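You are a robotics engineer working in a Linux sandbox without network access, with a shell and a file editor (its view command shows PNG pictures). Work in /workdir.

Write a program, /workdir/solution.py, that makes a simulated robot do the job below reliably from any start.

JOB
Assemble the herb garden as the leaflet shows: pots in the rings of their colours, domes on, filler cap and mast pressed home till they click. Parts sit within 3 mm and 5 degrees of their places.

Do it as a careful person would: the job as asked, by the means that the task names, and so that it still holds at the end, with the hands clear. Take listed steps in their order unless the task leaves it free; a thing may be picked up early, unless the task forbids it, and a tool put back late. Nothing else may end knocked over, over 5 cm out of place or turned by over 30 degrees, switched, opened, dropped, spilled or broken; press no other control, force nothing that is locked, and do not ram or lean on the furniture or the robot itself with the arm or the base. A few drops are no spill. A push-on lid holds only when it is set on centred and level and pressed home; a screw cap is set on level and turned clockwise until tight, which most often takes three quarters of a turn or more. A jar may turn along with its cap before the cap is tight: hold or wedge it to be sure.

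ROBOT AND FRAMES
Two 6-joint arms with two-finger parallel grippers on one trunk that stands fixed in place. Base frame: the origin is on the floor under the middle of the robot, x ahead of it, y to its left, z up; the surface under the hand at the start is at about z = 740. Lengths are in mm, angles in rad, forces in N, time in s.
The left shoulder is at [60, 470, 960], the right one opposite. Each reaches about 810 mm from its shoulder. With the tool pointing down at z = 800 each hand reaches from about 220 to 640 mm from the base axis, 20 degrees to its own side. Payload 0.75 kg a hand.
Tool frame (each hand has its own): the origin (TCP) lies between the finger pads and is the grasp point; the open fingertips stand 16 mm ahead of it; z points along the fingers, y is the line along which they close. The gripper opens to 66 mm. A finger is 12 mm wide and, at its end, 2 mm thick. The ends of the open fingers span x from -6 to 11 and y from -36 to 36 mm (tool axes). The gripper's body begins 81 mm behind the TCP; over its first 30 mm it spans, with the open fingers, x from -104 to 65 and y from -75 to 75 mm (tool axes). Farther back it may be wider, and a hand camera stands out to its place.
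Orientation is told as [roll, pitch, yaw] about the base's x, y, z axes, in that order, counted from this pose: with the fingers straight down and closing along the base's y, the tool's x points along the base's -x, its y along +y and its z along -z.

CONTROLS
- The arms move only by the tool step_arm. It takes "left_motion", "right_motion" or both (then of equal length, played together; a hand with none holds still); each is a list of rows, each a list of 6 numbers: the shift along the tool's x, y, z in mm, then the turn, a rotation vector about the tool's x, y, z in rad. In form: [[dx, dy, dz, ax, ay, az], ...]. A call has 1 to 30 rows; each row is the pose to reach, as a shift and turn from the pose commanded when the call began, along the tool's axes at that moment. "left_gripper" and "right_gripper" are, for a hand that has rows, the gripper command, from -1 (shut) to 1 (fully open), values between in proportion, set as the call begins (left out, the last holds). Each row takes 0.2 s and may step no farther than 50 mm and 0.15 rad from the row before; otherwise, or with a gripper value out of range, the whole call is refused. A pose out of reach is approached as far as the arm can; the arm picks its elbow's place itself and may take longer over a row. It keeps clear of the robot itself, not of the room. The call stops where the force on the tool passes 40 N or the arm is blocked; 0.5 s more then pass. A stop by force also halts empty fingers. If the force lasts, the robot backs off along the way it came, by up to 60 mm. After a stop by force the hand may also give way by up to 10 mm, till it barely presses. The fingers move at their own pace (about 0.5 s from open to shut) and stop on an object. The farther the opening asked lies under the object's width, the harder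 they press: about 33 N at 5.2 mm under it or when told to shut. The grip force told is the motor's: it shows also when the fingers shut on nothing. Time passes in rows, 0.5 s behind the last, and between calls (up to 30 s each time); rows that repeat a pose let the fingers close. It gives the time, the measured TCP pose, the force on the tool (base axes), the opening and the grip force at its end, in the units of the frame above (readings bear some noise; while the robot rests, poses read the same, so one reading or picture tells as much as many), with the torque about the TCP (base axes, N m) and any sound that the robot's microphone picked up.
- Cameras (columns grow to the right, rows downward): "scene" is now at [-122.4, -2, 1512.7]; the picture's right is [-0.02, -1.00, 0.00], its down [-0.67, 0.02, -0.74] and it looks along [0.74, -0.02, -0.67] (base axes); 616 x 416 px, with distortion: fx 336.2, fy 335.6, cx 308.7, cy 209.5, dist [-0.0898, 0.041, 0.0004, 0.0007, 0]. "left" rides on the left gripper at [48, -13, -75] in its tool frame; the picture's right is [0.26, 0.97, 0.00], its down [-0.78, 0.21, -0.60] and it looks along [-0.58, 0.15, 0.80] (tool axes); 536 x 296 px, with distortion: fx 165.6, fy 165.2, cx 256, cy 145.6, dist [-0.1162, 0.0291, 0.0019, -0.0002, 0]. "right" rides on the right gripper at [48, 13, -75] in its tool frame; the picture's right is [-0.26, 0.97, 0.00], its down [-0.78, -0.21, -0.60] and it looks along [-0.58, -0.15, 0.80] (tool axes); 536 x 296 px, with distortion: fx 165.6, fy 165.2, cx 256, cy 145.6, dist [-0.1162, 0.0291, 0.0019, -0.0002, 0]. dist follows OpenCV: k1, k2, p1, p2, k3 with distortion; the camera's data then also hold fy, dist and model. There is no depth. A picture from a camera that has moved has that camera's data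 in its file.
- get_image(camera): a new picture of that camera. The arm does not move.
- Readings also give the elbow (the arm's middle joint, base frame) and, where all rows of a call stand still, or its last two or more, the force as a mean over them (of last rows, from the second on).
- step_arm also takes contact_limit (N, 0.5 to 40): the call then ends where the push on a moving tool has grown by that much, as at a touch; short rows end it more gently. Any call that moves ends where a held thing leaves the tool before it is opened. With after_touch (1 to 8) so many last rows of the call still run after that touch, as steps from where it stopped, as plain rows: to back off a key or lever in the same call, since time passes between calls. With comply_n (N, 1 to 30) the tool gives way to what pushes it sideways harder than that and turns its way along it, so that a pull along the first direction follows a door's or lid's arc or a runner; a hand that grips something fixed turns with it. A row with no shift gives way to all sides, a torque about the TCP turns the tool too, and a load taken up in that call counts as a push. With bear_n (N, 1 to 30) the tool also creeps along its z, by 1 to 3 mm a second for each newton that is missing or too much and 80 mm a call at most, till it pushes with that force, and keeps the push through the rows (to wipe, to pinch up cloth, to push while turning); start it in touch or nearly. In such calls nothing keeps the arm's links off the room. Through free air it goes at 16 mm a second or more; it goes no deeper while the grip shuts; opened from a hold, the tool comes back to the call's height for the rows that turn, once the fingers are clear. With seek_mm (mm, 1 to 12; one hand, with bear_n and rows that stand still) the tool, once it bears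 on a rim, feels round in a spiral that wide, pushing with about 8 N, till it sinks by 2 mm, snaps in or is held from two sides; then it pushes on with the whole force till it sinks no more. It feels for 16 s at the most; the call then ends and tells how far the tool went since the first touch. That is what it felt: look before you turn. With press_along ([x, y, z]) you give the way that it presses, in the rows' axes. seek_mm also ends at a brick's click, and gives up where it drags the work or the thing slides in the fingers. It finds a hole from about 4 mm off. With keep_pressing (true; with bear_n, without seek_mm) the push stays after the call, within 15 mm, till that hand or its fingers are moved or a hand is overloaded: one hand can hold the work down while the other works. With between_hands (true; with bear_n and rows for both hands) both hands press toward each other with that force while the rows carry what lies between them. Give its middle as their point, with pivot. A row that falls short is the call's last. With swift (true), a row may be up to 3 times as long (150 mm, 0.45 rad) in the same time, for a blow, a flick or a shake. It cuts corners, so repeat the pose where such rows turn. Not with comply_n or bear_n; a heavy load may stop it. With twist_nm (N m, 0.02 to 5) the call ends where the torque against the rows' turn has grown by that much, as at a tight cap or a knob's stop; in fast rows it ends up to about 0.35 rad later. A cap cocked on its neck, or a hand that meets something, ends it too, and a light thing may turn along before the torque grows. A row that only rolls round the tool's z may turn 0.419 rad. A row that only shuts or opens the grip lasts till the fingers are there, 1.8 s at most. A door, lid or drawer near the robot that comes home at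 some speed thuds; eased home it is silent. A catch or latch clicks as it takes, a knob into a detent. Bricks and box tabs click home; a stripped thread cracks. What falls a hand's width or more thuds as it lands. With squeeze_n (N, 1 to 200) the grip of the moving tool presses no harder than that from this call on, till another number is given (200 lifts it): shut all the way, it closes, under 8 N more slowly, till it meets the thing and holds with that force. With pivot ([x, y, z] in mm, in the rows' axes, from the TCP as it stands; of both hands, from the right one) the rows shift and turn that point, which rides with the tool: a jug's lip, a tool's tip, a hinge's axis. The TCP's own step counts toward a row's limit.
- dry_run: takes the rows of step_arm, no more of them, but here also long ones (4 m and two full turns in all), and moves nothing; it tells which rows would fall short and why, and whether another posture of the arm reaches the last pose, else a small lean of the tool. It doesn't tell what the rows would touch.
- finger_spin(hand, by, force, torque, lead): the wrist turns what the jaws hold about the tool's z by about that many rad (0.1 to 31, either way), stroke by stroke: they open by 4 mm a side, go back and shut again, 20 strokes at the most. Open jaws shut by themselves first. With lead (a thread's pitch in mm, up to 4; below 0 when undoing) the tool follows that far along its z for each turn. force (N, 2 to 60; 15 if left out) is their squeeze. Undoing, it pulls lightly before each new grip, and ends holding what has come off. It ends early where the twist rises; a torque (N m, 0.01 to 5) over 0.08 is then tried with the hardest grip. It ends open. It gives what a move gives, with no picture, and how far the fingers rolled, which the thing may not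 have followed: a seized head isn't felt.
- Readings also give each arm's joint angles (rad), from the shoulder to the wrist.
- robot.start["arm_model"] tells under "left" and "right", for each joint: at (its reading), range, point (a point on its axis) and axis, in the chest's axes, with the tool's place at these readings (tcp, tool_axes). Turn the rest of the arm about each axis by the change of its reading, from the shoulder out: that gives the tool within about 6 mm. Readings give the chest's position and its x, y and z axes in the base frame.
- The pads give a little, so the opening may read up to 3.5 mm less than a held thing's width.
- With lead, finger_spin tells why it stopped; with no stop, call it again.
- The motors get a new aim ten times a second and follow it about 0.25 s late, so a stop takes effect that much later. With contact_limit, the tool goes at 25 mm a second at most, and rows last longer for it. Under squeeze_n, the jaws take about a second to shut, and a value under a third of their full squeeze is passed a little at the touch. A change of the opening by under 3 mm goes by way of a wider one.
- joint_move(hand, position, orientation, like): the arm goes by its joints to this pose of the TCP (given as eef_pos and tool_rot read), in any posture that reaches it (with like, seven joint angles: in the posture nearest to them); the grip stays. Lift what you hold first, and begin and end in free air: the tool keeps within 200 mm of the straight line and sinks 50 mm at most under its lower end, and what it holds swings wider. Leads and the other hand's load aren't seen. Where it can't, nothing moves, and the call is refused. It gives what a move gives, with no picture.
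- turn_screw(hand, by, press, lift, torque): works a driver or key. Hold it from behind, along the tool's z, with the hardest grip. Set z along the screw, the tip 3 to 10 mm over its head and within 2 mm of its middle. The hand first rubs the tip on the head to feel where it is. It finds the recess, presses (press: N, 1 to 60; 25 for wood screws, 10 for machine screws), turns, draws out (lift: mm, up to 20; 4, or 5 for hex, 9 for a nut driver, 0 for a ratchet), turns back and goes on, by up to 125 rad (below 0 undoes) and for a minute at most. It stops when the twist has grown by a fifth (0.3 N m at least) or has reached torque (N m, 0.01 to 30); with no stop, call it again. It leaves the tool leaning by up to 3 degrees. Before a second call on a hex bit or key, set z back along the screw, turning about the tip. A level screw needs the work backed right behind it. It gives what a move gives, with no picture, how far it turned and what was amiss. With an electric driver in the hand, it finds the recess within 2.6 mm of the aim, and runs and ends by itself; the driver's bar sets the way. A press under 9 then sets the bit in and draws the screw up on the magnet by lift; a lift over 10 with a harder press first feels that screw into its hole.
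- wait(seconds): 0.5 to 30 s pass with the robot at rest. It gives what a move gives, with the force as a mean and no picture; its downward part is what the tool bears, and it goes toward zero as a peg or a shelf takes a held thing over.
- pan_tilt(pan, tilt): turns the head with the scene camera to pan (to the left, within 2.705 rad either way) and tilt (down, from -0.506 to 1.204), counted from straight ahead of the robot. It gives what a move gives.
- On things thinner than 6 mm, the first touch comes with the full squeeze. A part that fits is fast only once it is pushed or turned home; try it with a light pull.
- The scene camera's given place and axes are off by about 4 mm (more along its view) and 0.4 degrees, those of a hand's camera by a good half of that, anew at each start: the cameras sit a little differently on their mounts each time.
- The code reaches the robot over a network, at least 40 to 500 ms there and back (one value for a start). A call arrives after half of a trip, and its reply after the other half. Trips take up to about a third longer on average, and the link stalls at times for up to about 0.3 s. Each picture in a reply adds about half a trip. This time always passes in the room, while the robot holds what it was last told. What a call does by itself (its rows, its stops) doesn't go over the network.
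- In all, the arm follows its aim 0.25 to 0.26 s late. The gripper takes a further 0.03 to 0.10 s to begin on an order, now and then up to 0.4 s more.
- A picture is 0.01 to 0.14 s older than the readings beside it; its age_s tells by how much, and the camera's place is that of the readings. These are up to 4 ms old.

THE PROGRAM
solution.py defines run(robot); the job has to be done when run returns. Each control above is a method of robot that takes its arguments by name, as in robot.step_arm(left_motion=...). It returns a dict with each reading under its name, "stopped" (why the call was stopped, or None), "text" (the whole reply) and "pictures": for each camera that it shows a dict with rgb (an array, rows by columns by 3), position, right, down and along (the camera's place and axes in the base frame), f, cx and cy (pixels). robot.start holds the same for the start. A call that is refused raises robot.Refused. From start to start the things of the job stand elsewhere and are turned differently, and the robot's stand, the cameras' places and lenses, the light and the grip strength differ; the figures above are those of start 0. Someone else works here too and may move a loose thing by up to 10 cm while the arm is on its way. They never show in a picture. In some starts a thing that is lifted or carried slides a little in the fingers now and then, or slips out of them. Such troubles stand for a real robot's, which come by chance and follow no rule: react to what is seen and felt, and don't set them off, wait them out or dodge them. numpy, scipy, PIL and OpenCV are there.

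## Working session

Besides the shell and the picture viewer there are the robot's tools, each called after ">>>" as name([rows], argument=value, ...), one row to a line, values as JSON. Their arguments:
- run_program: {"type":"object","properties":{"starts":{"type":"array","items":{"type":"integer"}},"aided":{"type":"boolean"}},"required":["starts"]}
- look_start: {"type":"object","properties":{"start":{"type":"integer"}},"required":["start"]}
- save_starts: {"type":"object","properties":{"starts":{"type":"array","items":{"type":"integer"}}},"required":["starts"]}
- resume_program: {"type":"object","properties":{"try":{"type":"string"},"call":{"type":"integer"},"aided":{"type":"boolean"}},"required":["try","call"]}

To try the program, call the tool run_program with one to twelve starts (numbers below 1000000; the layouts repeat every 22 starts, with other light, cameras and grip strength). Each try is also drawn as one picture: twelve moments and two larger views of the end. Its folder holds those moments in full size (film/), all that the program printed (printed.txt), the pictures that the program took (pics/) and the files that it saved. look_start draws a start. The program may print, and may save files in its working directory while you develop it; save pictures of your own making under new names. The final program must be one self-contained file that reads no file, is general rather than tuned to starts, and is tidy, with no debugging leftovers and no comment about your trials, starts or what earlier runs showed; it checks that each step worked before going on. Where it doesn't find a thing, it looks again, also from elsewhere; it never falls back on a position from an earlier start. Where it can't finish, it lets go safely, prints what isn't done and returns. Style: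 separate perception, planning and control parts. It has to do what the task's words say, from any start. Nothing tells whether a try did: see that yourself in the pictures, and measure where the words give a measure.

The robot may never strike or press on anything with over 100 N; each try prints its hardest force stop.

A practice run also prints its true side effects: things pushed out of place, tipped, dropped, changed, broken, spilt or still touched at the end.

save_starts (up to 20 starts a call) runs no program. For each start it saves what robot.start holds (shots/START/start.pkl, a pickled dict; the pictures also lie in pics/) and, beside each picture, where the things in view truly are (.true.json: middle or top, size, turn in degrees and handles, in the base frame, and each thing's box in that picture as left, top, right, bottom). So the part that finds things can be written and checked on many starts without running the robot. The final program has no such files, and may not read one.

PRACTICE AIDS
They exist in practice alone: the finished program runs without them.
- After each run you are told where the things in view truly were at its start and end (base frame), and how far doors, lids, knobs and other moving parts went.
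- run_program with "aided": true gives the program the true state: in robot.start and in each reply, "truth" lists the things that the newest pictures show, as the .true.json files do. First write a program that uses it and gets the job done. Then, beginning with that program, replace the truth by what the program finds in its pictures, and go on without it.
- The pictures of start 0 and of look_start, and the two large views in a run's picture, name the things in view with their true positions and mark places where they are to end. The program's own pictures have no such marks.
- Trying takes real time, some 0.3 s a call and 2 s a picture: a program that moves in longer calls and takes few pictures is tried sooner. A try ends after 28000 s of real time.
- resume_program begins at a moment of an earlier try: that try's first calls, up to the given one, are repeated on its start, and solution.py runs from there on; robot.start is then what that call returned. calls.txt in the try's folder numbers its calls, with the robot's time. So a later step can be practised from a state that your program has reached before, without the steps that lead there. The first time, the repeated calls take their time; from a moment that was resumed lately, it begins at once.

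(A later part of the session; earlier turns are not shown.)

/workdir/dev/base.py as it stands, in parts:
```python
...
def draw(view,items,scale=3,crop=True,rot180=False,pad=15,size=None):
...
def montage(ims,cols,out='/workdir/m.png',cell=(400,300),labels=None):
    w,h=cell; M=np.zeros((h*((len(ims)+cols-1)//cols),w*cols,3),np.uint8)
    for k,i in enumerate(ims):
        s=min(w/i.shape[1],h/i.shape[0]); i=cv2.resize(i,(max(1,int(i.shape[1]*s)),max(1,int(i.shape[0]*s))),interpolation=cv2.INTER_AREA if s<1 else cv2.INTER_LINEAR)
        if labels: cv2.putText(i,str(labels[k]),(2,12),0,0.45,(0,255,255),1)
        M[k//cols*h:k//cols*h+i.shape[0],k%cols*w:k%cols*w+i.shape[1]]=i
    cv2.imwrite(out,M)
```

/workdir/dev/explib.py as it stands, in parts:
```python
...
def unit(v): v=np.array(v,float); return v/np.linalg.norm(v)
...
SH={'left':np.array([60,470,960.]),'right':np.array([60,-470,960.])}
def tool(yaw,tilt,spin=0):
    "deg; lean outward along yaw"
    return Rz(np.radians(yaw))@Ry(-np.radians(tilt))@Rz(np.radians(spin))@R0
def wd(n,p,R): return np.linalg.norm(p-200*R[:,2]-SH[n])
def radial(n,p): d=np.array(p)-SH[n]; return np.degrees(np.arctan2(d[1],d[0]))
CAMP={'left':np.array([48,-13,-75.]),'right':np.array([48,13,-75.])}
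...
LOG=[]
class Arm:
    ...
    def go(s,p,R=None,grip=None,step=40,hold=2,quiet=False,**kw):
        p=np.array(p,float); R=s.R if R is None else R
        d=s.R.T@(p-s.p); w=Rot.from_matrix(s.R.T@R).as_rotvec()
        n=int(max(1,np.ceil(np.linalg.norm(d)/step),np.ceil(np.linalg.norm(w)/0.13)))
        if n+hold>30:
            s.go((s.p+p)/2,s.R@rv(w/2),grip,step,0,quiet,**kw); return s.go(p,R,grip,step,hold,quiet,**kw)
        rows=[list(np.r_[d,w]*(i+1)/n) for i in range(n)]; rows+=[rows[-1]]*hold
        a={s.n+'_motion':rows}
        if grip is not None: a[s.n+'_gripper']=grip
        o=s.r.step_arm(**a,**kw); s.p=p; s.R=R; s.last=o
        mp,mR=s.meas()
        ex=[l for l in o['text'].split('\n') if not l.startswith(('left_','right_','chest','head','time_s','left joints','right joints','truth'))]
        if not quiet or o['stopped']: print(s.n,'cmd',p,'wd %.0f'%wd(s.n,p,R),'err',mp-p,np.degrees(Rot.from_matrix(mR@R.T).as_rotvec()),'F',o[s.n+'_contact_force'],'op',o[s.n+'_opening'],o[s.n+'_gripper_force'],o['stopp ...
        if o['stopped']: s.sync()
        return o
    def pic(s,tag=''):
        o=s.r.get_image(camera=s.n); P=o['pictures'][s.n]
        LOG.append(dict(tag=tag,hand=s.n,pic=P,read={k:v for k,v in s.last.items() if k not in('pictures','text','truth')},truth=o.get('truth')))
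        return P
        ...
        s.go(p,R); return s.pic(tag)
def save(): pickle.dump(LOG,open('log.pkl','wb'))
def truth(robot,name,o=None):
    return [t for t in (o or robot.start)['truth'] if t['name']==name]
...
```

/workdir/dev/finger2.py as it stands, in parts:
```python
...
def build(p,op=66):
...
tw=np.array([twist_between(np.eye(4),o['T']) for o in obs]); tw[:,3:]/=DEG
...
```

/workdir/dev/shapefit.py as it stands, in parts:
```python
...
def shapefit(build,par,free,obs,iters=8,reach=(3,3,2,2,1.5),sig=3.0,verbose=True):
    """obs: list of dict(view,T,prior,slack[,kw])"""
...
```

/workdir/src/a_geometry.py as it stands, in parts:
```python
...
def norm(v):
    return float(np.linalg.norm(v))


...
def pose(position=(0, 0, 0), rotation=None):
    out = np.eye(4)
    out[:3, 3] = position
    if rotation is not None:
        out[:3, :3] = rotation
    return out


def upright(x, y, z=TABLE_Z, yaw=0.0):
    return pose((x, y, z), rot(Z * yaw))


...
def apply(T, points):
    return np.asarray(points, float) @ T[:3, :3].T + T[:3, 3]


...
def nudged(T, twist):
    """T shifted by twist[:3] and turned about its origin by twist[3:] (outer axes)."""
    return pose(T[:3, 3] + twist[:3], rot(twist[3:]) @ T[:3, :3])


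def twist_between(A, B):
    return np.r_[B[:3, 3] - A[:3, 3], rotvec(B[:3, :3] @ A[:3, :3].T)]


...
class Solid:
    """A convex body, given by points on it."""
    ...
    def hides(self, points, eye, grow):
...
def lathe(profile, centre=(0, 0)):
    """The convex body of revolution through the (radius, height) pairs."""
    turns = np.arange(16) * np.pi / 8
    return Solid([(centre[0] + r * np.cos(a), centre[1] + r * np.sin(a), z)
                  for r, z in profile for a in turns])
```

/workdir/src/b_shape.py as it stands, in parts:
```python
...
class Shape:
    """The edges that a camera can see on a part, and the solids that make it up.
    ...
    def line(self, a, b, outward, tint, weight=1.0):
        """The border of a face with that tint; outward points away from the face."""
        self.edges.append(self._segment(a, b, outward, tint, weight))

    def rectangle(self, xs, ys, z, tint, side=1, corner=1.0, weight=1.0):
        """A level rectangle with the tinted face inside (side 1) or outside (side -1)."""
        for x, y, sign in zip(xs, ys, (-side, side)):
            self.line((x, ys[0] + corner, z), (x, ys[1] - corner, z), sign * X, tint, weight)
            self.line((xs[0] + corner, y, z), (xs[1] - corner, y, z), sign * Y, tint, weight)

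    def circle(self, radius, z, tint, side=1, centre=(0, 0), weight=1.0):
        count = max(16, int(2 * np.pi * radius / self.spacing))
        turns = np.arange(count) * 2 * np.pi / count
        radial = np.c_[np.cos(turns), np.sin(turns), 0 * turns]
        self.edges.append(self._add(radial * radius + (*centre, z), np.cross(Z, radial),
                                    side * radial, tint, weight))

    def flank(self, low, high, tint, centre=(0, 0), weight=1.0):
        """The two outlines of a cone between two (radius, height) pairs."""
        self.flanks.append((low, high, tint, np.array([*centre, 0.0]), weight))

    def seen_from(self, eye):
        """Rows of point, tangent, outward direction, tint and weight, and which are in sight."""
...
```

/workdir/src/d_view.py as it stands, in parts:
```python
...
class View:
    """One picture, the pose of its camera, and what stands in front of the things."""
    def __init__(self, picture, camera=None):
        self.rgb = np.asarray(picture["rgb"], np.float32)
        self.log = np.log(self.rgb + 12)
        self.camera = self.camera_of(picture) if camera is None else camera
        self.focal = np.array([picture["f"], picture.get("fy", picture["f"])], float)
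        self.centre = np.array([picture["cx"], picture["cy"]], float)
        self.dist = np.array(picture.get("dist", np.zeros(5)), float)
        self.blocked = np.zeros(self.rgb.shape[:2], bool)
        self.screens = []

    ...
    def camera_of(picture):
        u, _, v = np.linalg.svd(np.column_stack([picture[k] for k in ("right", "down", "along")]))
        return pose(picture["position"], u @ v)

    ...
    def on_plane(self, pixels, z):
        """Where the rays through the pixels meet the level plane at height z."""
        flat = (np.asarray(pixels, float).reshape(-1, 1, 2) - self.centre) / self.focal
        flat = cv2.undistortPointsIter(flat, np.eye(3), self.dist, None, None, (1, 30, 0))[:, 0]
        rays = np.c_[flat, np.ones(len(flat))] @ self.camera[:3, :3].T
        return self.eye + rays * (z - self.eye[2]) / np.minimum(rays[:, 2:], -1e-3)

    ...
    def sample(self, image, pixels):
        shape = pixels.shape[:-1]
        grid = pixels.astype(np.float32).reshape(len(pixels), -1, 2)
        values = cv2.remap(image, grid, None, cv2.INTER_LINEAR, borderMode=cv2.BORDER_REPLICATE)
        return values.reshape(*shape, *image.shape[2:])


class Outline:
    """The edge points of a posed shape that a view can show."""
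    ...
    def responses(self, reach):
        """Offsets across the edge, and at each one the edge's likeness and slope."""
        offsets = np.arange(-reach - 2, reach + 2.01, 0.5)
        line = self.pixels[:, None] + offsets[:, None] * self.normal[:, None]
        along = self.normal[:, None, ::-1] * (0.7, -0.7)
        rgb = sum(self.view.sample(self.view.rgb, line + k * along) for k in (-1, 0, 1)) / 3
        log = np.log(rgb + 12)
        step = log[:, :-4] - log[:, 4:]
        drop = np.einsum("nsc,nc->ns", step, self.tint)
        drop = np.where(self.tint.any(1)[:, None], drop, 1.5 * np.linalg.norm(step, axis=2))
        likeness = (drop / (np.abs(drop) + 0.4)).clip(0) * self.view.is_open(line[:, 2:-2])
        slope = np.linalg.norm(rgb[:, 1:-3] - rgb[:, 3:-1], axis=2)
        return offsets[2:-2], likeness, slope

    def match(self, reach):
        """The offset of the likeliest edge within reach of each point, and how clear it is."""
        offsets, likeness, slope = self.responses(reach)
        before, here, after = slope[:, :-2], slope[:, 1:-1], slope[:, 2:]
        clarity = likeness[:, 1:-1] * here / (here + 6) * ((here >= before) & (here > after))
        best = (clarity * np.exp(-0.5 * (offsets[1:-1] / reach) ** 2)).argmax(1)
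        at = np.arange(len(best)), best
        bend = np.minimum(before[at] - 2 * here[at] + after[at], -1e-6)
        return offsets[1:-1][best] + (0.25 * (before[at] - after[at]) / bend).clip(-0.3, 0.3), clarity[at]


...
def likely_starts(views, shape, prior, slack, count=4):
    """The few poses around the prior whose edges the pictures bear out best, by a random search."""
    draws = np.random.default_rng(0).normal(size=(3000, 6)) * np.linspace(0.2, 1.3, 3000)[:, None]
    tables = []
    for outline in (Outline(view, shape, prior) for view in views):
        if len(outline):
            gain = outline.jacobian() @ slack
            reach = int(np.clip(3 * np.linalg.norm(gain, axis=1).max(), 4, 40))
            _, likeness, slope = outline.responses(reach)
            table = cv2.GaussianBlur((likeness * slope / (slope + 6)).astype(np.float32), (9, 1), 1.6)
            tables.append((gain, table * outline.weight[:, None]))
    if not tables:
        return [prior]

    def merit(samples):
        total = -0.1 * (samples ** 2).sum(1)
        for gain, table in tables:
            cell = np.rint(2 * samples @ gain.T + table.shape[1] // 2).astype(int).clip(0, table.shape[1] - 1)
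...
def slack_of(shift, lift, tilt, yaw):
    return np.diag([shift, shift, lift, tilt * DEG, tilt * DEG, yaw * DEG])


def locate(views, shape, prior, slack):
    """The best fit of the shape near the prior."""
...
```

View /workdir/m.png

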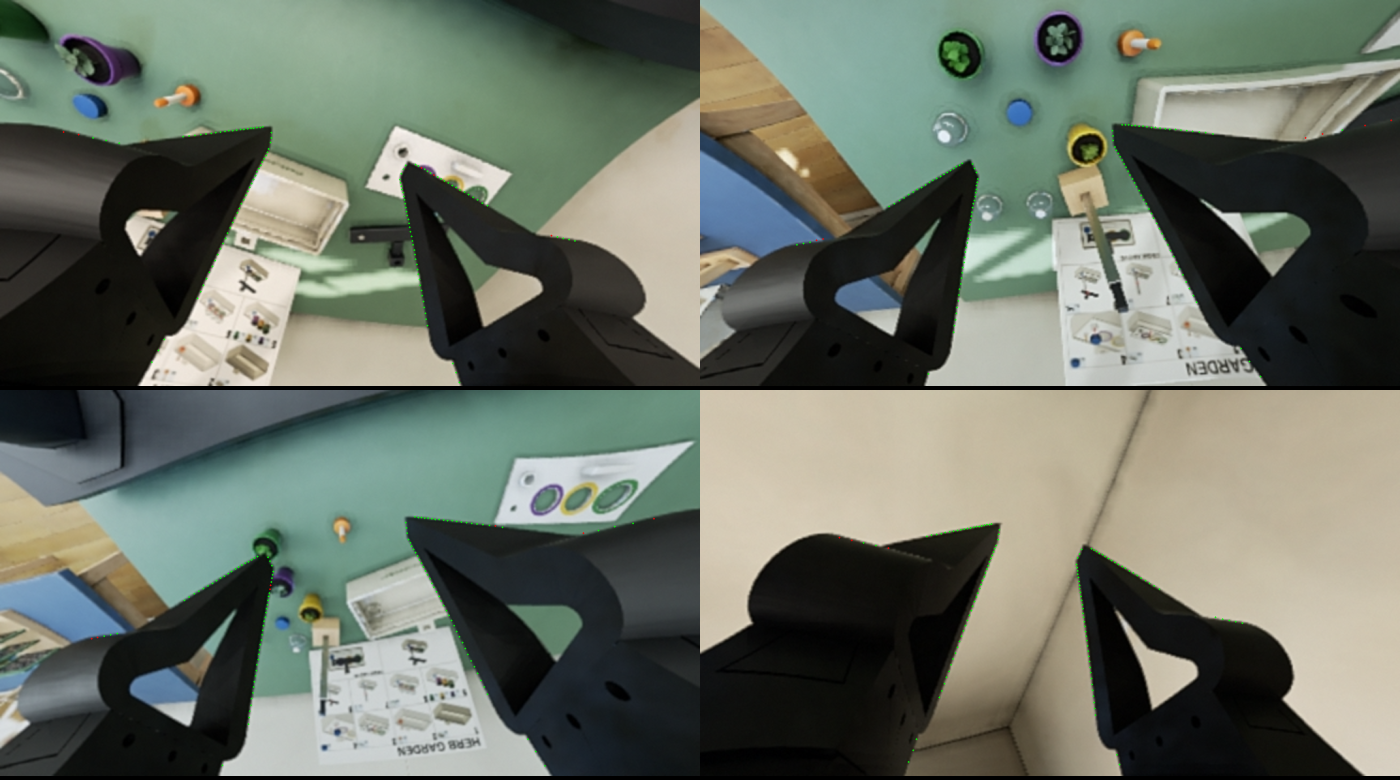

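```bash
cd /workdir/src; cat > c_parts.py <<'EOF'


# A finger as convex pieces in the tool frame, with y counted outward from its pad.
FINGER = [
    Solid([(x, y, 15.6) for x in (-1.2, 8.4) for y in (0, 3.2)]
          + [(x, y, z) for x, z in ((-25, -52), (20, -40)) for y in (5.5, 26.5)]),
    Solid([(16 + 10.5 * np.cos(a), y, -50 + 10.5 * np.sin(a))
           for a in np.arange(12) * np.pi / 6 for y in (6.5, 26.6)]),
    box((-18.5, 19), (7, 26.5), (-85, -45)),
]


def finger_outline(opening):
    """The straight stretches of both fingers' outlines, as a hand's camera sees them."""
    shape = Shape(2.0)
    stretches = [((-1.12, -0.08, 15), (-23.65, 6.03, -48), (-1, -0.5, 0)),
                 ((-0.12, -0.08, 15.62), (7.41, -0.08, 15.62), (0, -1, 0)),
                 ((8.41, 3.36, 15), (16.15, 18.13, -22), (1, 0, 0.3)),
                 ((-17.88, 7.3, -59), (-17.88, 7.3, -66), (-1, -0.5, 0)),
                 ((25.42, 14, -44), (25.42, 25, -44), (1, 0, 1))]
    for mirror in ((1, 1, 1), (1, -1, 1)):
        for a, b, outward in stretches:
            shape.line((a + Y * opening / 2) * mirror, (b + Y * opening / 2) * mirror,
                       np.multiply(outward, mirror), "dark")
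    return shape
EOF
cat > e_handcam.py <<'EOF'


class HandCamera:
    """Knows where a hand's camera truly sits on the gripper and which pixels the fingers hide."""

    def __init__(self, picture, tool, opening):
        self.given = inv(tool) @ View.camera_of(picture)
        view = View(picture, self.given)
        fingers = locate([view], finger_outline(opening), np.eye(4), slack_of(2, 2.4, 0.2, 0.2))
        self.mount = inv(fingers.T) @ self.given if fingers.support > 0.6 else self.given
        self.size = view.rgb.shape[1::-1]
        pixels = np.stack(np.meshgrid(*(np.arange(0.5, n, 2) for n in self.size)), -1)
        view.camera = pose(rotation=rot(X * np.pi))
        self.rays = apply(self.mount @ view.camera, view.on_plane(pixels, -200))
        self.masks = {}

    def finger_mask(self, opening):
        opening = round(opening)
        if opening not in self.masks:
            hidden = np.zeros(len(self.rays), bool)
            for mirror, piece in itertools.product(((1, 1, 1), (1, -1, 1)), FINGER):
                hidden |= piece.hides(self.rays * mirror - Y * opening / 2,
                                      self.mount[:3, 3] * mirror - Y * opening / 2, 0.3)
            small = hidden.reshape(-1, self.size[0] // 2).astype(np.uint8)
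            self.masks[opening] = cv2.dilate(cv2.resize(small, self.size, interpolation=cv2.INTER_NEAREST),
                                             np.ones((3, 3))) > 0
        return self.masks[opening]

    def read_tool(self, picture):
        """The pose that the arm's readings gave the tool when the picture was taken."""
        return View.camera_of(picture) @ inv(self.given)

    def view(self, picture, tool, opening):
        view = View(picture, tool @ self.mount)
        view.blocked = self.finger_mask(opening)
        view.tool = tool
        return view
EOF
cd ../dev; cat >> base.py <<'EOF'
R0=np.diag([-1.,1,-1])
def rotm(rpy): return Rotation.from_euler('xyz',rpy).as_matrix()@R0
_cams={}
def handcam(start,h):
    if (start,h) not in _cams:
        d=pickle.load(open(f'/workdir/shots/{start}/start.pkl','rb'))
        _cams[start,h]=HandCamera(d['pictures'][h],pose(d[h+'_eef_pos'],rotm(d[h+'_tool_rot'])),d[h+'_opening'])
    return _cams[start,h]
def load(run):
    p=glob.glob(f'/workdir/runs/{run:03d}_*')[0]; start=int(p.split('start')[1]); out=[]
    for e in pickle.load(open(p+'/log.pkl','rb')):
        c=handcam(start,e['hand']); v=c.view(e['pic'],c.read_tool(e['pic']),e['read'][e['hand']+'_opening']); v.e=e; v.start=start; out.append(v)
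    return out
def things(start):
    T={}
    for c in ['scene','left','right']:
        for t in json.load(open(f'/workdir/shots/{start}/pics/000_{c}.true.json'))['things']: T[(t['name'],tuple(t['centre']))]=t
    return list(T.values())
OFF={'herb trough':(0,-18.5),'grow lamp':(0,0)}
def tpose(t):
    T=upright(t['centre'][0],t['centre'][1],t['foot_top_z'][0],t['yaw']*DEG)
    return T@pose((*OFF.get(t['name'],(0,0)),0))
def true(start,name,i=0): return tpose([t for t in things(start) if t['name']==name][i])
EOF
cat > geo1.py <<'EOF'
from shapefit import *
def deck(p):
    S=Shape(4.0); z=p['t']
    S.rectangle((-132,132),(-62,62),z,'pale')
    for k,c in zip('gyp',('green','yellow','purple')):
        S.circle(p['ro'],z,c,centre=(p['x'+k],p['yr'])); S.circle(p['ri'],z,c,side=-1,centre=(p['x'+k],p['yr']))
    S.circle(p['rh'],z,'bright',side=-1,centre=(p['xh'],p['yh']))
    S.circle(p['rn'],z+p['hn'],'bright',side=-1,centre=(p['xn'],p['yn']))
    S.solids+= [box((p['hx']-28,p['hx']+28),(p['hy']-6,p['hy']+6),(z,30))]
    return S
V=load(5)+load(7)
if __name__=='__main__':
  par=dict(t=6,xg=-92,xy=-26,xp=40,yr=12,ro=32,ri=24,rh=7,xh=112,yh=34,rn=9,hn=12,xn=110,yn=-34,hx=-25,hy=-40)
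  obs=[]; T0=true(0,'pot deck'); sl=slack_of(12,12,3,3)
  for v in V:
    if len(Outline(v,deck(par),T0))>150:
        f=locate([v],deck(par),T0,sl)
        obs.append(dict(view=v,T=f.T,prior=T0,slack=sl))
  par=shapefit(deck,par,[k for k in par if k not in('t','hx','hy')],obs,iters=12,reach=(6,5,5,4,3,3,2,2,1.5))
  for o in obs:
    v=o['view']; E=T0@inv(o['T']); tw=twist_between(v.tool,E@v.tool); tw[3:]/=DEG; print(v.e['hand'],v.tool[:3,3],tw)
  montage([draw(o['view'],[(deck(par),o['T'])]) for o in obs],4)
EOF
python3 geo1.py
```

```text
xg=-91.69(0.19) xy=-25.89(0.19) xp=39.82(0.16) yr=13.81(0.08) ro=31.57(0.05) ri=25.34(0.07) rh=6.63(0.11) xh=103.62(0.20) yh=29.61(0.19) rn=8.72(0.12) hn=12.00(0.30) xn=103.67(0.27) yn=-27.96(0.21)
support [0.89 0.95 0.93 1.   0.9  0.96 0.62 0.82 0.9 ] rms 0.17
right [ 478.97 -100.66  986.76] [ 0.28  3.74 -0.68  1.29  0.25  1.79]
right [481.65 -81.15 903.78] [-0.21  3.69  0.13  1.22  0.15  1.54]
left [379.43 273.04 883.83] [ 1.02 -1.41  3.72 -2.63  2.73  3.58]
left [405.55 195.67 814.83] [ 1.36  0.8   4.79 -2.43  3.23  3.52]
left [344.99 286.64 796.03] [ 1.41  7.02 -0.03 -1.43  2.74  5.36]
left [548.07 260.29 871.95] [-1.3   3.37  2.77 -3.44  2.58  2.21]
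right [ 385.27 -206.18  796.06] [-0.5   4.21  3.69  0.67 -0.47 -0.04]
right [609.   -74.64 900.84] [-0.72  0.92 -0.64  0.84 -0.11  0.98]
left [562.    82.09 900.09] [-1.49  8.64 -2.04 -2.7   3.7   2.38]
```

View /workdir/m.png

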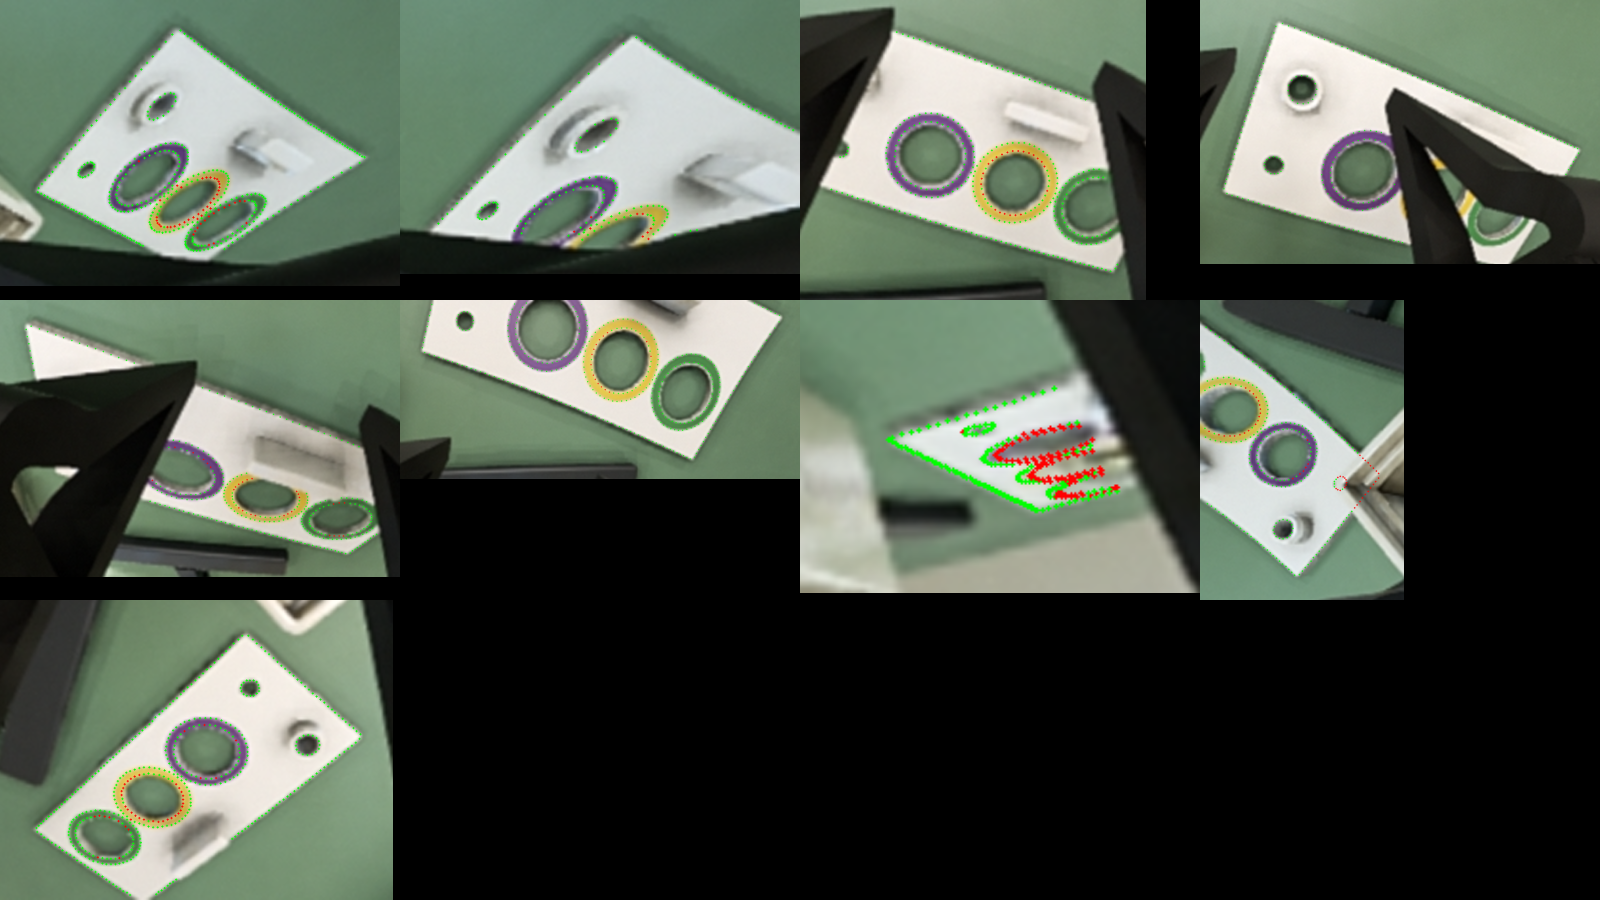

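```bash
cd /workdir/src; python3 - <<'EOF'
s=open('d_view.py').read()
s=s.replace("""        self.log = np.log(self.rgb + 12)
""","""        self.light = (self.rgb / 255) ** 2
""")
s=s.replace("""        rgb = sum(self.view.sample(self.view.rgb, line + k * along) for k in (-1, 0, 1)) / 3
        log = np.log(rgb + 12)
""","""        light = sum(self.view.sample(self.view.light, line + k * along) for k in (-1, 0, 1)) / 3
        log = np.log(255 * np.sqrt(light) + 12)
""")
s=s.replace("""        slope = np.linalg.norm(rgb[:, 1:-3] - rgb[:, 3:-1], axis=2)
        return offsets[2:-2], likeness, slope
""","""        slope = np.linalg.norm(light[:, 1:-3] - light[:, 3:-1], axis=2)
        level = np.sqrt(light[:, 2:-2].mean(2)) + 0.03
        return offsets[2:-2], likeness * slope / (slope + 0.05 * level), slope
""")
s=s.replace("clarity = likeness[:, 1:-1] * here / (here + 6) * (","clarity = likeness[:, 1:-1] * (")
s=s.replace("""            _, likeness, slope = outline.responses(reach)
            table = cv2.GaussianBlur((likeness * slope / (slope + 6)).astype(np.float32), (9, 1), 1.6)""","""            table = cv2.GaussianBlur(outline.responses(reach)[1].astype(np.float32), (9, 1), 1.6)""")
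open('d_view.py','w').write(s)
EOF
cd ../dev; python3 geo1.py | head -1; python3 finger2.py | grep -A1 ax= | head -1; cat > geo2.py <<'EOF'
from shapefit import *
def trough(p):
    S=Shape(4.0); z=72; w=p['w']
    S.rectangle((-140,140),(-w,w),z,'any',corner=10)
    S.rectangle((-p['ix'],p['ix']),(-p['iy'],p['iy']),z,'bright',side=-1,corner=3)
    S.rectangle((-140,140),(-w,w),0,'pale',corner=10,weight=0.5)
    sx=p['sx']; sw=p['sw']; sz=p['sz']
    S.line((sx-sw,p['sb'],sz),(sx+sw,p['sb'],sz),Y,'any')
    for s in (1,-1): S.line((sx+s*sw,w+2,sz),(sx+s*sw,p['sb'],sz),s*X,'any')
    h=p['sh']; S.rectangle((sx-h,sx+h),(p['sy']-h,p['sy']+h),sz,'bright',side=-1,weight=2)
    S.circle(p['gri'],p['gz'],'bright',side=-1,centre=(p['gx'],p['gy'])); S.circle(p['gro'],p['gz'],'bright',centre=(p['gx'],p['gy']))
    for s in (1,-1):
        S.solids+=[box((s*140,s*p['ix']),(-w,w),(0,72)),box((-140,140),(s*w,s*p['iy']),(0,72))]
    S.solids+=[box((-139,139),(-w+1,w-1),(-1,3)),box((sx-sw,sx+sw),(w,p['sb']),(0,sz))]
    return S
V=load(5)+load(7)
par=dict(w=70,ix=133,iy=63,sx=0,sw=20,sz=72,sb=107,sy=88,sh=8.5,gx=104,gy=30,gz=14,gri=16.5,gro=20)
obs=[]; T0=true(0,'herb trough'); sl=slack_of(12,12,3,3)
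for v in V:
    if len(Outline(v,trough(par),T0))>150 and norm(v.eye-T0[:3,3])<330:
        f=locate([v],trough(par),T0,sl)
        if f.support>0.5: obs.append(dict(view=v,T=f.T,prior=T0,slack=sl))
par=shapefit(trough,par,list(par),obs,iters=12,reach=(4,4,4,4,3,3,2,2,1.5))
for o in obs:
    v=o['view']; E=T0@inv(o['T']); tw=twist_between(v.tool,E@v.tool); tw[3:]/=DEG; print(v.e['hand'],v.tool[:3,3],tw)
montage([draw(o['view'],[(trough(par),o['T'])]) for o in obs[:12]],4)
EOF
python3 geo2.py
```

```text
xg=-92.06(0.19) xy=-26.07(0.20) xp=39.84(0.16) yr=13.97(0.08) ro=32.02(0.05) ri=25.30(0.07) rh=7.01(0.11) xh=103.87(0.20) yh=29.85(0.19) rn=9.09(0.12) hn=12.02(0.30) xn=103.89(0.27) yn=-28.02(0.21)
ax=-1.24(0.38) ay=-0.27(0.13) bx=-23.81(0.34) by=5.95(0.08) tz=15.71(0.44) cx=8.70(0.32) cy=3.04(0.48) dx=16.29(0.31) dy=18.10(0.40) fx=-18.14(0.29) gx=25.52(0.34)
w=69.74(0.09) ix=132.87(0.08) iy=62.72(0.09) sx=0.19(0.18) sw=18.98(0.11) sz=72.20(0.21) sb=106.84(0.24) sy=88.02(0.19) sh=8.57(0.07) gx=103.84(0.13) gy=29.57(0.17) gz=22.07(0.31) gri=16.09(0.12) gro=19.16(0.10)
support [0.94 0.92 0.94 0.88 0.85 0.95 0.98 0.93 0.94 0.88 0.86 0.88] rms 0.19
right [481.65 -81.15 903.78] [1.64 1.42 3.97 1.34 1.53 1.33]
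right [ 500.03 -120.19  862.86] [1.47 0.97 2.74 1.85 1.69 1.4 ]
right [602.48 -50.14 882.97] [ 2.98 -2.48  0.67  0.71 -0.3   0.78]
right [627.48 -39.82 851.48] [ 3.32 -3.01  0.46  0.57 -0.69  0.71]
right [ 410.7  -164.51  857.22] [-2.22 -0.45  8.5   1.58  2.07  0.91]
right [ 468.97 -102.33  932.54] [2.09 1.58 3.05 1.85 1.61 1.82]
right [481.2  -90.86 897.99] [-0.22  0.65  0.62  1.48  0.99  1.79]
right [ 558.55 -110.8   880.42] [0.45 0.05 1.01 1.12 0.27 1.22]
right [609.   -74.64 900.84] [ 0.28 -1.29  1.67  0.88 -0.27  0.92]
left [430.48  40.47 937.55] [ 0.9   4.71  4.14 -1.63  4.18  1.59]
left [475.87 118.9  885.87] [ 0.08  3.56  7.38 -2.06  4.83  2.69]
left [562.    82.09 900.09] [ 3.16 13.99  0.05 -2.78  4.74  2.44]
```

View /workdir/m.png

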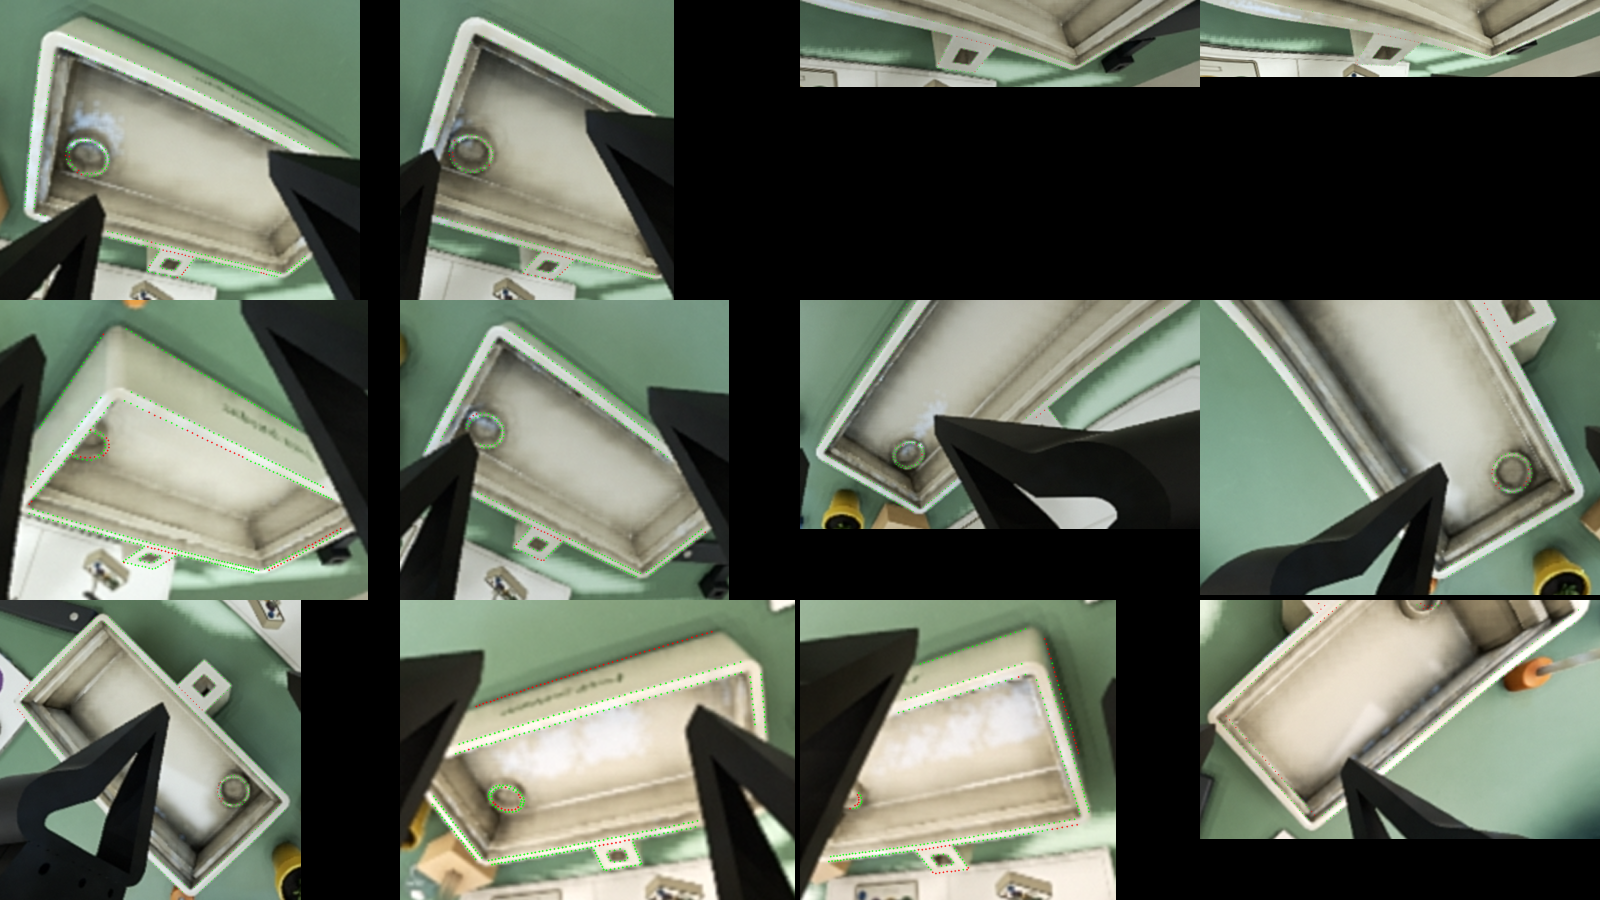

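```bash
cd /workdir/dev; cat > geo3.py <<'EOF'
from shapefit import *
def pot(p,c='green'):
    S=Shape(2.5); h=p['h']; b=p['b']; R=27.5
    S.circle(R,h,'any'); S.circle(p['ri'],h,'dark'); S.circle(p['r0'],0,c); S.circle(p['rb'],b,'any')
    S.flank((p['rb'],b),(R,h),c); S.flank((p['r0'],0),(p['r1'],b),c)
    S.solids+=[lathe([(p['rb'],b),(R,h)]),lathe([(p['r0'],0),(p['r1'],b)]),lathe([(8,h),(17,h+10),(17,h+20),(8,75)])]
    return S
def cap(p):
    S=Shape(2.0); S.circle(18,0,'blue'); S.circle(p['rt'],17,'any'); S.flank((18,0),(18,16),'blue'); S.solids+=[lathe([(18,0),(18,16),(p['rt'],17)])]; return S
def flo(p):
    S=Shape(2.0); S.circle(15,0,'orange'); S.circle(15,p['h'],'any'); S.flank((15,0),(15,p['h']),'orange'); S.flank((p['r'],p['h']),(p['r'],p['t']),'any'); S.flank((p['rt'],p['t']),(p['rt'],78),'orange')
    S.circle(p['rt'],p['t'],'orange'); S.circle(p['r'],p['h'],'any')
    S.solids+=[lathe([(15,0),(15,p['h'])]),lathe([(p['r'],0),(p['r'],p['t'])]),lathe([(p['rt'],p['t']),(p['rt'],80)])]; return S
def dome(p):
    S=Shape(2.0); S.circle(p['rk'],43,'bright'); S.circle(p['rk'],p['zk'],'bright'); S.circle(24,p['zf'],'any');S.circle(p['rs'],0,'any'); S.flank((p['r0'],10),(p['r1'],25),'any')
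    S.solids+=[lathe([(p['rk'],p['zk']),(p['rk'],43)])]; return S
def lamp(p):
    S=Shape(3.0); y0=-55.5; y1=p['y1']; h=p['h']
    S.rectangle((-110,110),(y0,y1),h,'any',corner=4); S.rectangle((-110,110),(y0,y1),0,'dark',corner=4)
    w=p['w']; sy=p['sy']; S.rectangle((-w,w),(sy-w,sy+w),30,'any'); S.rectangle((-w,w),(sy-w,sy+w),p['z0'],'dark')
    k=p['k']; S.rectangle((-k,k),(sy-k,sy+k),30,'dark')
    for a,b in itertools.product((1,-1),(1,-1)): S.line((a*w,sy+b*w,p['z0']),(a*w,sy+b*w,30),(a,b,0),'dark')
    for s in (1,-1): S.line((s*p['aw'],y1,p['ah']),(s*p['aw'],sy-w,p['ah']),s*X,'any'); S.line((s*p['aw'],y1,p['a0']),(s*p['aw'],sy-w,p['a0']),s*X,'dark')
    S.circle(p['br'],h,'bright',centre=(p['bx'],p['by']))
    S.solids+=[box((-110,110),(y0,y1),(0,h)),box((-w,w),(sy-w,sy+w),(p['z0'],30)),box((-p['aw'],p['aw']),(y1,sy),(p['a0'],p['ah']))]
    return S
def mast(p):
    S=Shape(4.0); k=p['k']; z=p['z']
    for a,b in itertools.product((1,-1),(1,-1)): S.line((a*8,b*8,35),(a*8,b*8,z),(a,b,0),'any'); S.line((a*k,b*k,z),(a*k,b*k,229),(a,b,0),'dark')
    S.rectangle((-8,8),(-8,8),z,'any'); S.rectangle((-k,k),(-k,k),230,'dark')
    S.solids+=[box((-8,8),(-8,8),(0,z)),box((-k,k),(-k,k),(z,230))]; return S
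V=load(5)+load(7)+load(8)
ims=[]
def go(build,par,items,maxd,n=4,reach=(4,4,4,3,3,2,2,1.5)):
    obs=[]
    for T0,kw in items:
      for v in V:
        if v.start==0 and norm(v.eye-T0[:3,3])<maxd and len(Outline(v,build(par,**kw),T0))>0.55*build(par,**kw).seen_from(apply(inv(T0),v.eye))[1].sum():
            E=nudged(v.tool,np.r_[1,1,3,np.array([1.4,1.3,1.2])*DEG] if v.e['hand']=='right' else np.r_[0,2,4,np.array([-2.6,3,3])*DEG])@inv(v.tool)
            P=inv(E)@T0; sl=slack_of(6,4,1.2,1.5)
            f=locate([v],build(par,**kw),P,sl)
            if f.support>0.45: obs.append(dict(view=v,T=f.T,prior=P,slack=sl,kw=kw))
    obs.sort(key=lambda o:norm(o['view'].eye-o['T'][:3,3]))
    par=shapefit(build,par,list(par),obs,iters=12,reach=reach)
    ims.extend(draw(o['view'],[(build(par,**o['kw']),o['T'])],scale=5,pad=8,rot180=True) for o in obs[:n])
go(pot,dict(h=52,b=40,ri=24,r0=18,r1=23,rb=27.5),[(true(0,'basil pot'),dict(c='green')),(true(0,'thyme pot'),dict(c='yellow')),(true(0,'sage pot'),dict(c='purple'))],240,5)
go(cap,dict(rt=17.5),[(true(0,'filler cap'),{})],240,2)
go(flo,dict(h=18,r=5,t=66,rt=5),[(true(0,'float gauge'),{})],240,3)
go(dome,dict(rk=8,zk=39,zf=5,rs=22,r0=23,r1=22),[(true(0,'seedling dome',i),{}) for i in range(3)],200,3)
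go(lamp,dict(y1=-15.5,h=12,w=15,sy=40.5,z0=0,k=6.5,aw=10,ah=16,a0=4,br=6,bx=90,by=-35.5),[(true(0,'grow lamp'),{})],330,4)
go(mast,dict(k=6,z=205),[(true(0,'lamp mast'),{})],300,3)
montage(ims,5,cell=(330,300))
EOF
python3 geo3.py
```

```text
h=56.63(0.53) b=44.48(0.55) ri=24.67(0.07) r0=19.74(0.23) r1=22.94(0.32) rb=27.49(0.11)
support [0.84 0.7  0.42 0.63 0.85 0.95 0.9 ] rms 0.23
rt=17.56(0.13)
support [0.89 0.92 0.86 0.92] rms 0.22
h=18.00(3.00) r=4.96(0.08) t=66.00(3.00) rt=5.00(0.12)
support [0.9  0.91] rms 0.23
rk=8.72(0.08) zk=42.85(0.21) zf=7.97(0.21) rs=22.13(0.11) r0=23.39(0.39) r1=18.56(0.53)
support [0.54 0.62 0.95] rms 0.27
y1=-14.85(0.15) h=11.82(0.19) w=16.16(0.09) sy=39.07(0.30) z0=0.00(3.00) k=6.81(0.14) aw=11.26(0.13) ah=17.47(0.37) a0=-0.35(0.64) br=6.03(0.13) bx=88.43(0.25) by=-34.47(0.22)
support [0.82 0.57 0.63 0.91 0.93 0.94] rms 0.25
k=6.07(0.15) z=205.00(3.00)
support [0.95] rms 0.24
```

View /workdir/m.png

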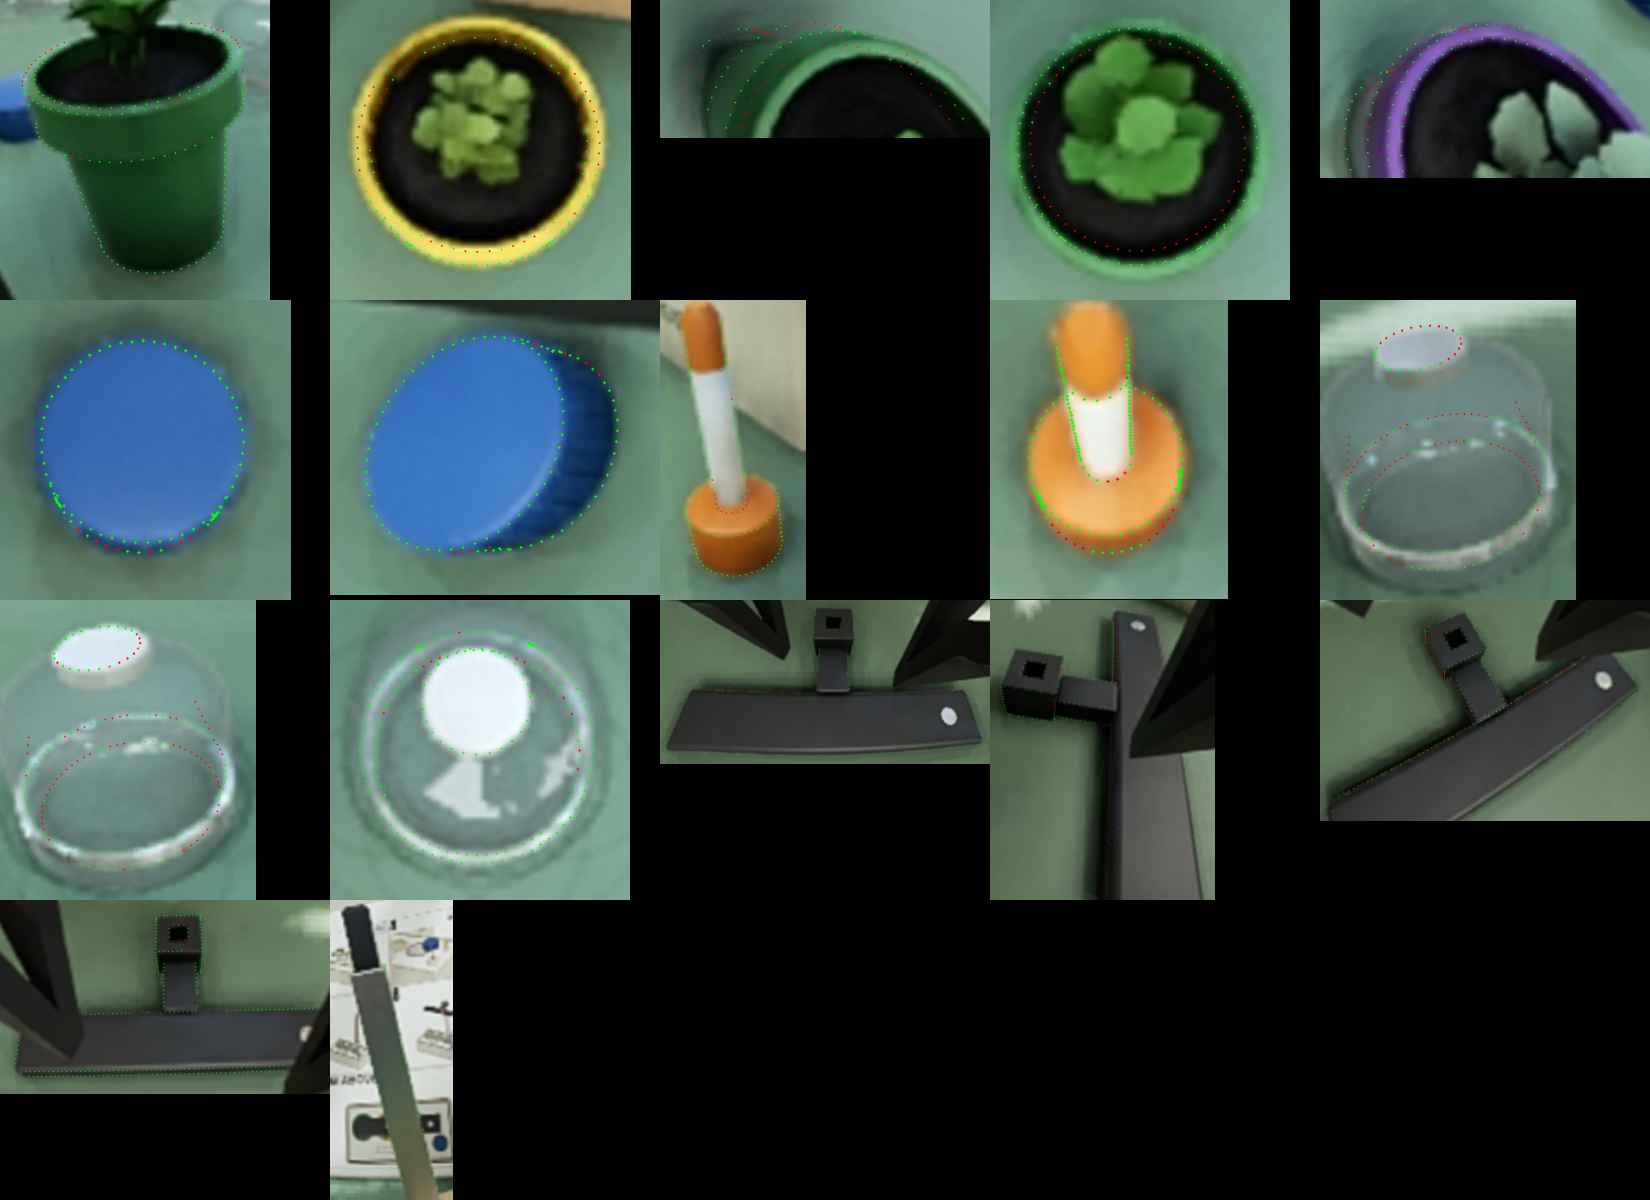

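```bash
cd /workdir
cd dev; python3 - <<'EOF'
s=open('explib.py').read()
s=s.replace("o=s.r.step_arm(**a,**kw); s.p=p; s.R=R; s.last=o","o=s.r.step_arm(**a,**kw); MOVES.append(dict(hand=s.n,p0=s.p,R0=s.R,p=p,R=R,n=n,hold=hold,read={k:v for k,v in o.items() if k not in('pictures','truth')})); s.p=p; s.R=R; s.last=o")
s=s.replace("LOG=[]","LOG=[]; MOVES=[]").replace("def save(): pickle.dump(LOG,open('log.pkl','wb'))","def save(): pickle.dump(LOG,open('log.pkl','wb')); pickle.dump(MOVES,open('moves.pkl','wb'))")
open('explib.py','w').write(s)
EOF
cat > e4.py <<'EOF'
import time
def run(robot):
    t0=time.time()
    L=Arm(robot,'left'); R=Arm(robot,'right')
    rng=np.random.default_rng(1)
    home={'left':np.array([350,330,1000.]),'right':np.array([330,-330,1000.])}
    for A in (L,R):
        o=robot.joint_move(hand=A.n,position=list(home[A.n]),orientation=[0,0,0]); A.last=o; A.p=home[A.n].copy(); A.R=tool(0,0)
        print(o[A.n+'_eef_pos'],o[A.n+'_tool_rot'],o['time_s'],o['stopped'])
    tr=np.array(truth(robot,'herb trough')[0]['centre']); dk=np.array(truth(robot,'pot deck')[0]['centre'])
    for A in (L,R):
        k=0
        while k<22:
            tg=dk if A is L and k>=15 else tr
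            tilt=rng.uniform(-5,45) if k%5 else rng.uniform(45,65)
            p=np.array([rng.uniform(280,500),rng.uniform(-110,130),rng.uniform(860,980)])
            if tg is dk: p=dk+[rng.uniform(-120,120),rng.uniform(-100,100),rng.uniform(70,200)]
            Rm=tool(radial(A.n,p)+rng.uniform(-35,35),tilt,rng.uniform(-60,60))
            cam=p+Rm@CAMP[A.n]; v=Rm.T@unit(tg-cam)
            if wd(A.n,p,Rm)>585 or wd(A.n,p,Rm)<300 or abs(v[1])>0.4 or not -0.55<v[0]<0.0 or np.linalg.norm(tg-cam)>300: continue
            if (p-200*Rm[:,2])[2]<1000 and np.hypot(*(p-200*Rm[:,2]-SH[A.n])[:2])<350: continue
            A.go(p,Rm,quiet=True,step=35,hold=3); A.pic('cal'); k+=1
            for j in range(2): A.go(p+rng.normal(size=3)*[15,15,0]*(wd(A.n,p,Rm)<560)+[0,0,rng.uniform(-15,50)],quiet=True,step=10,hold=2)
        A.go(home[A.n],tool(0,0))
    save(); print('real',time.time()-t0)
EOF
cat explib.py e4.py > ../solution.py
```

```text
(no output)
```

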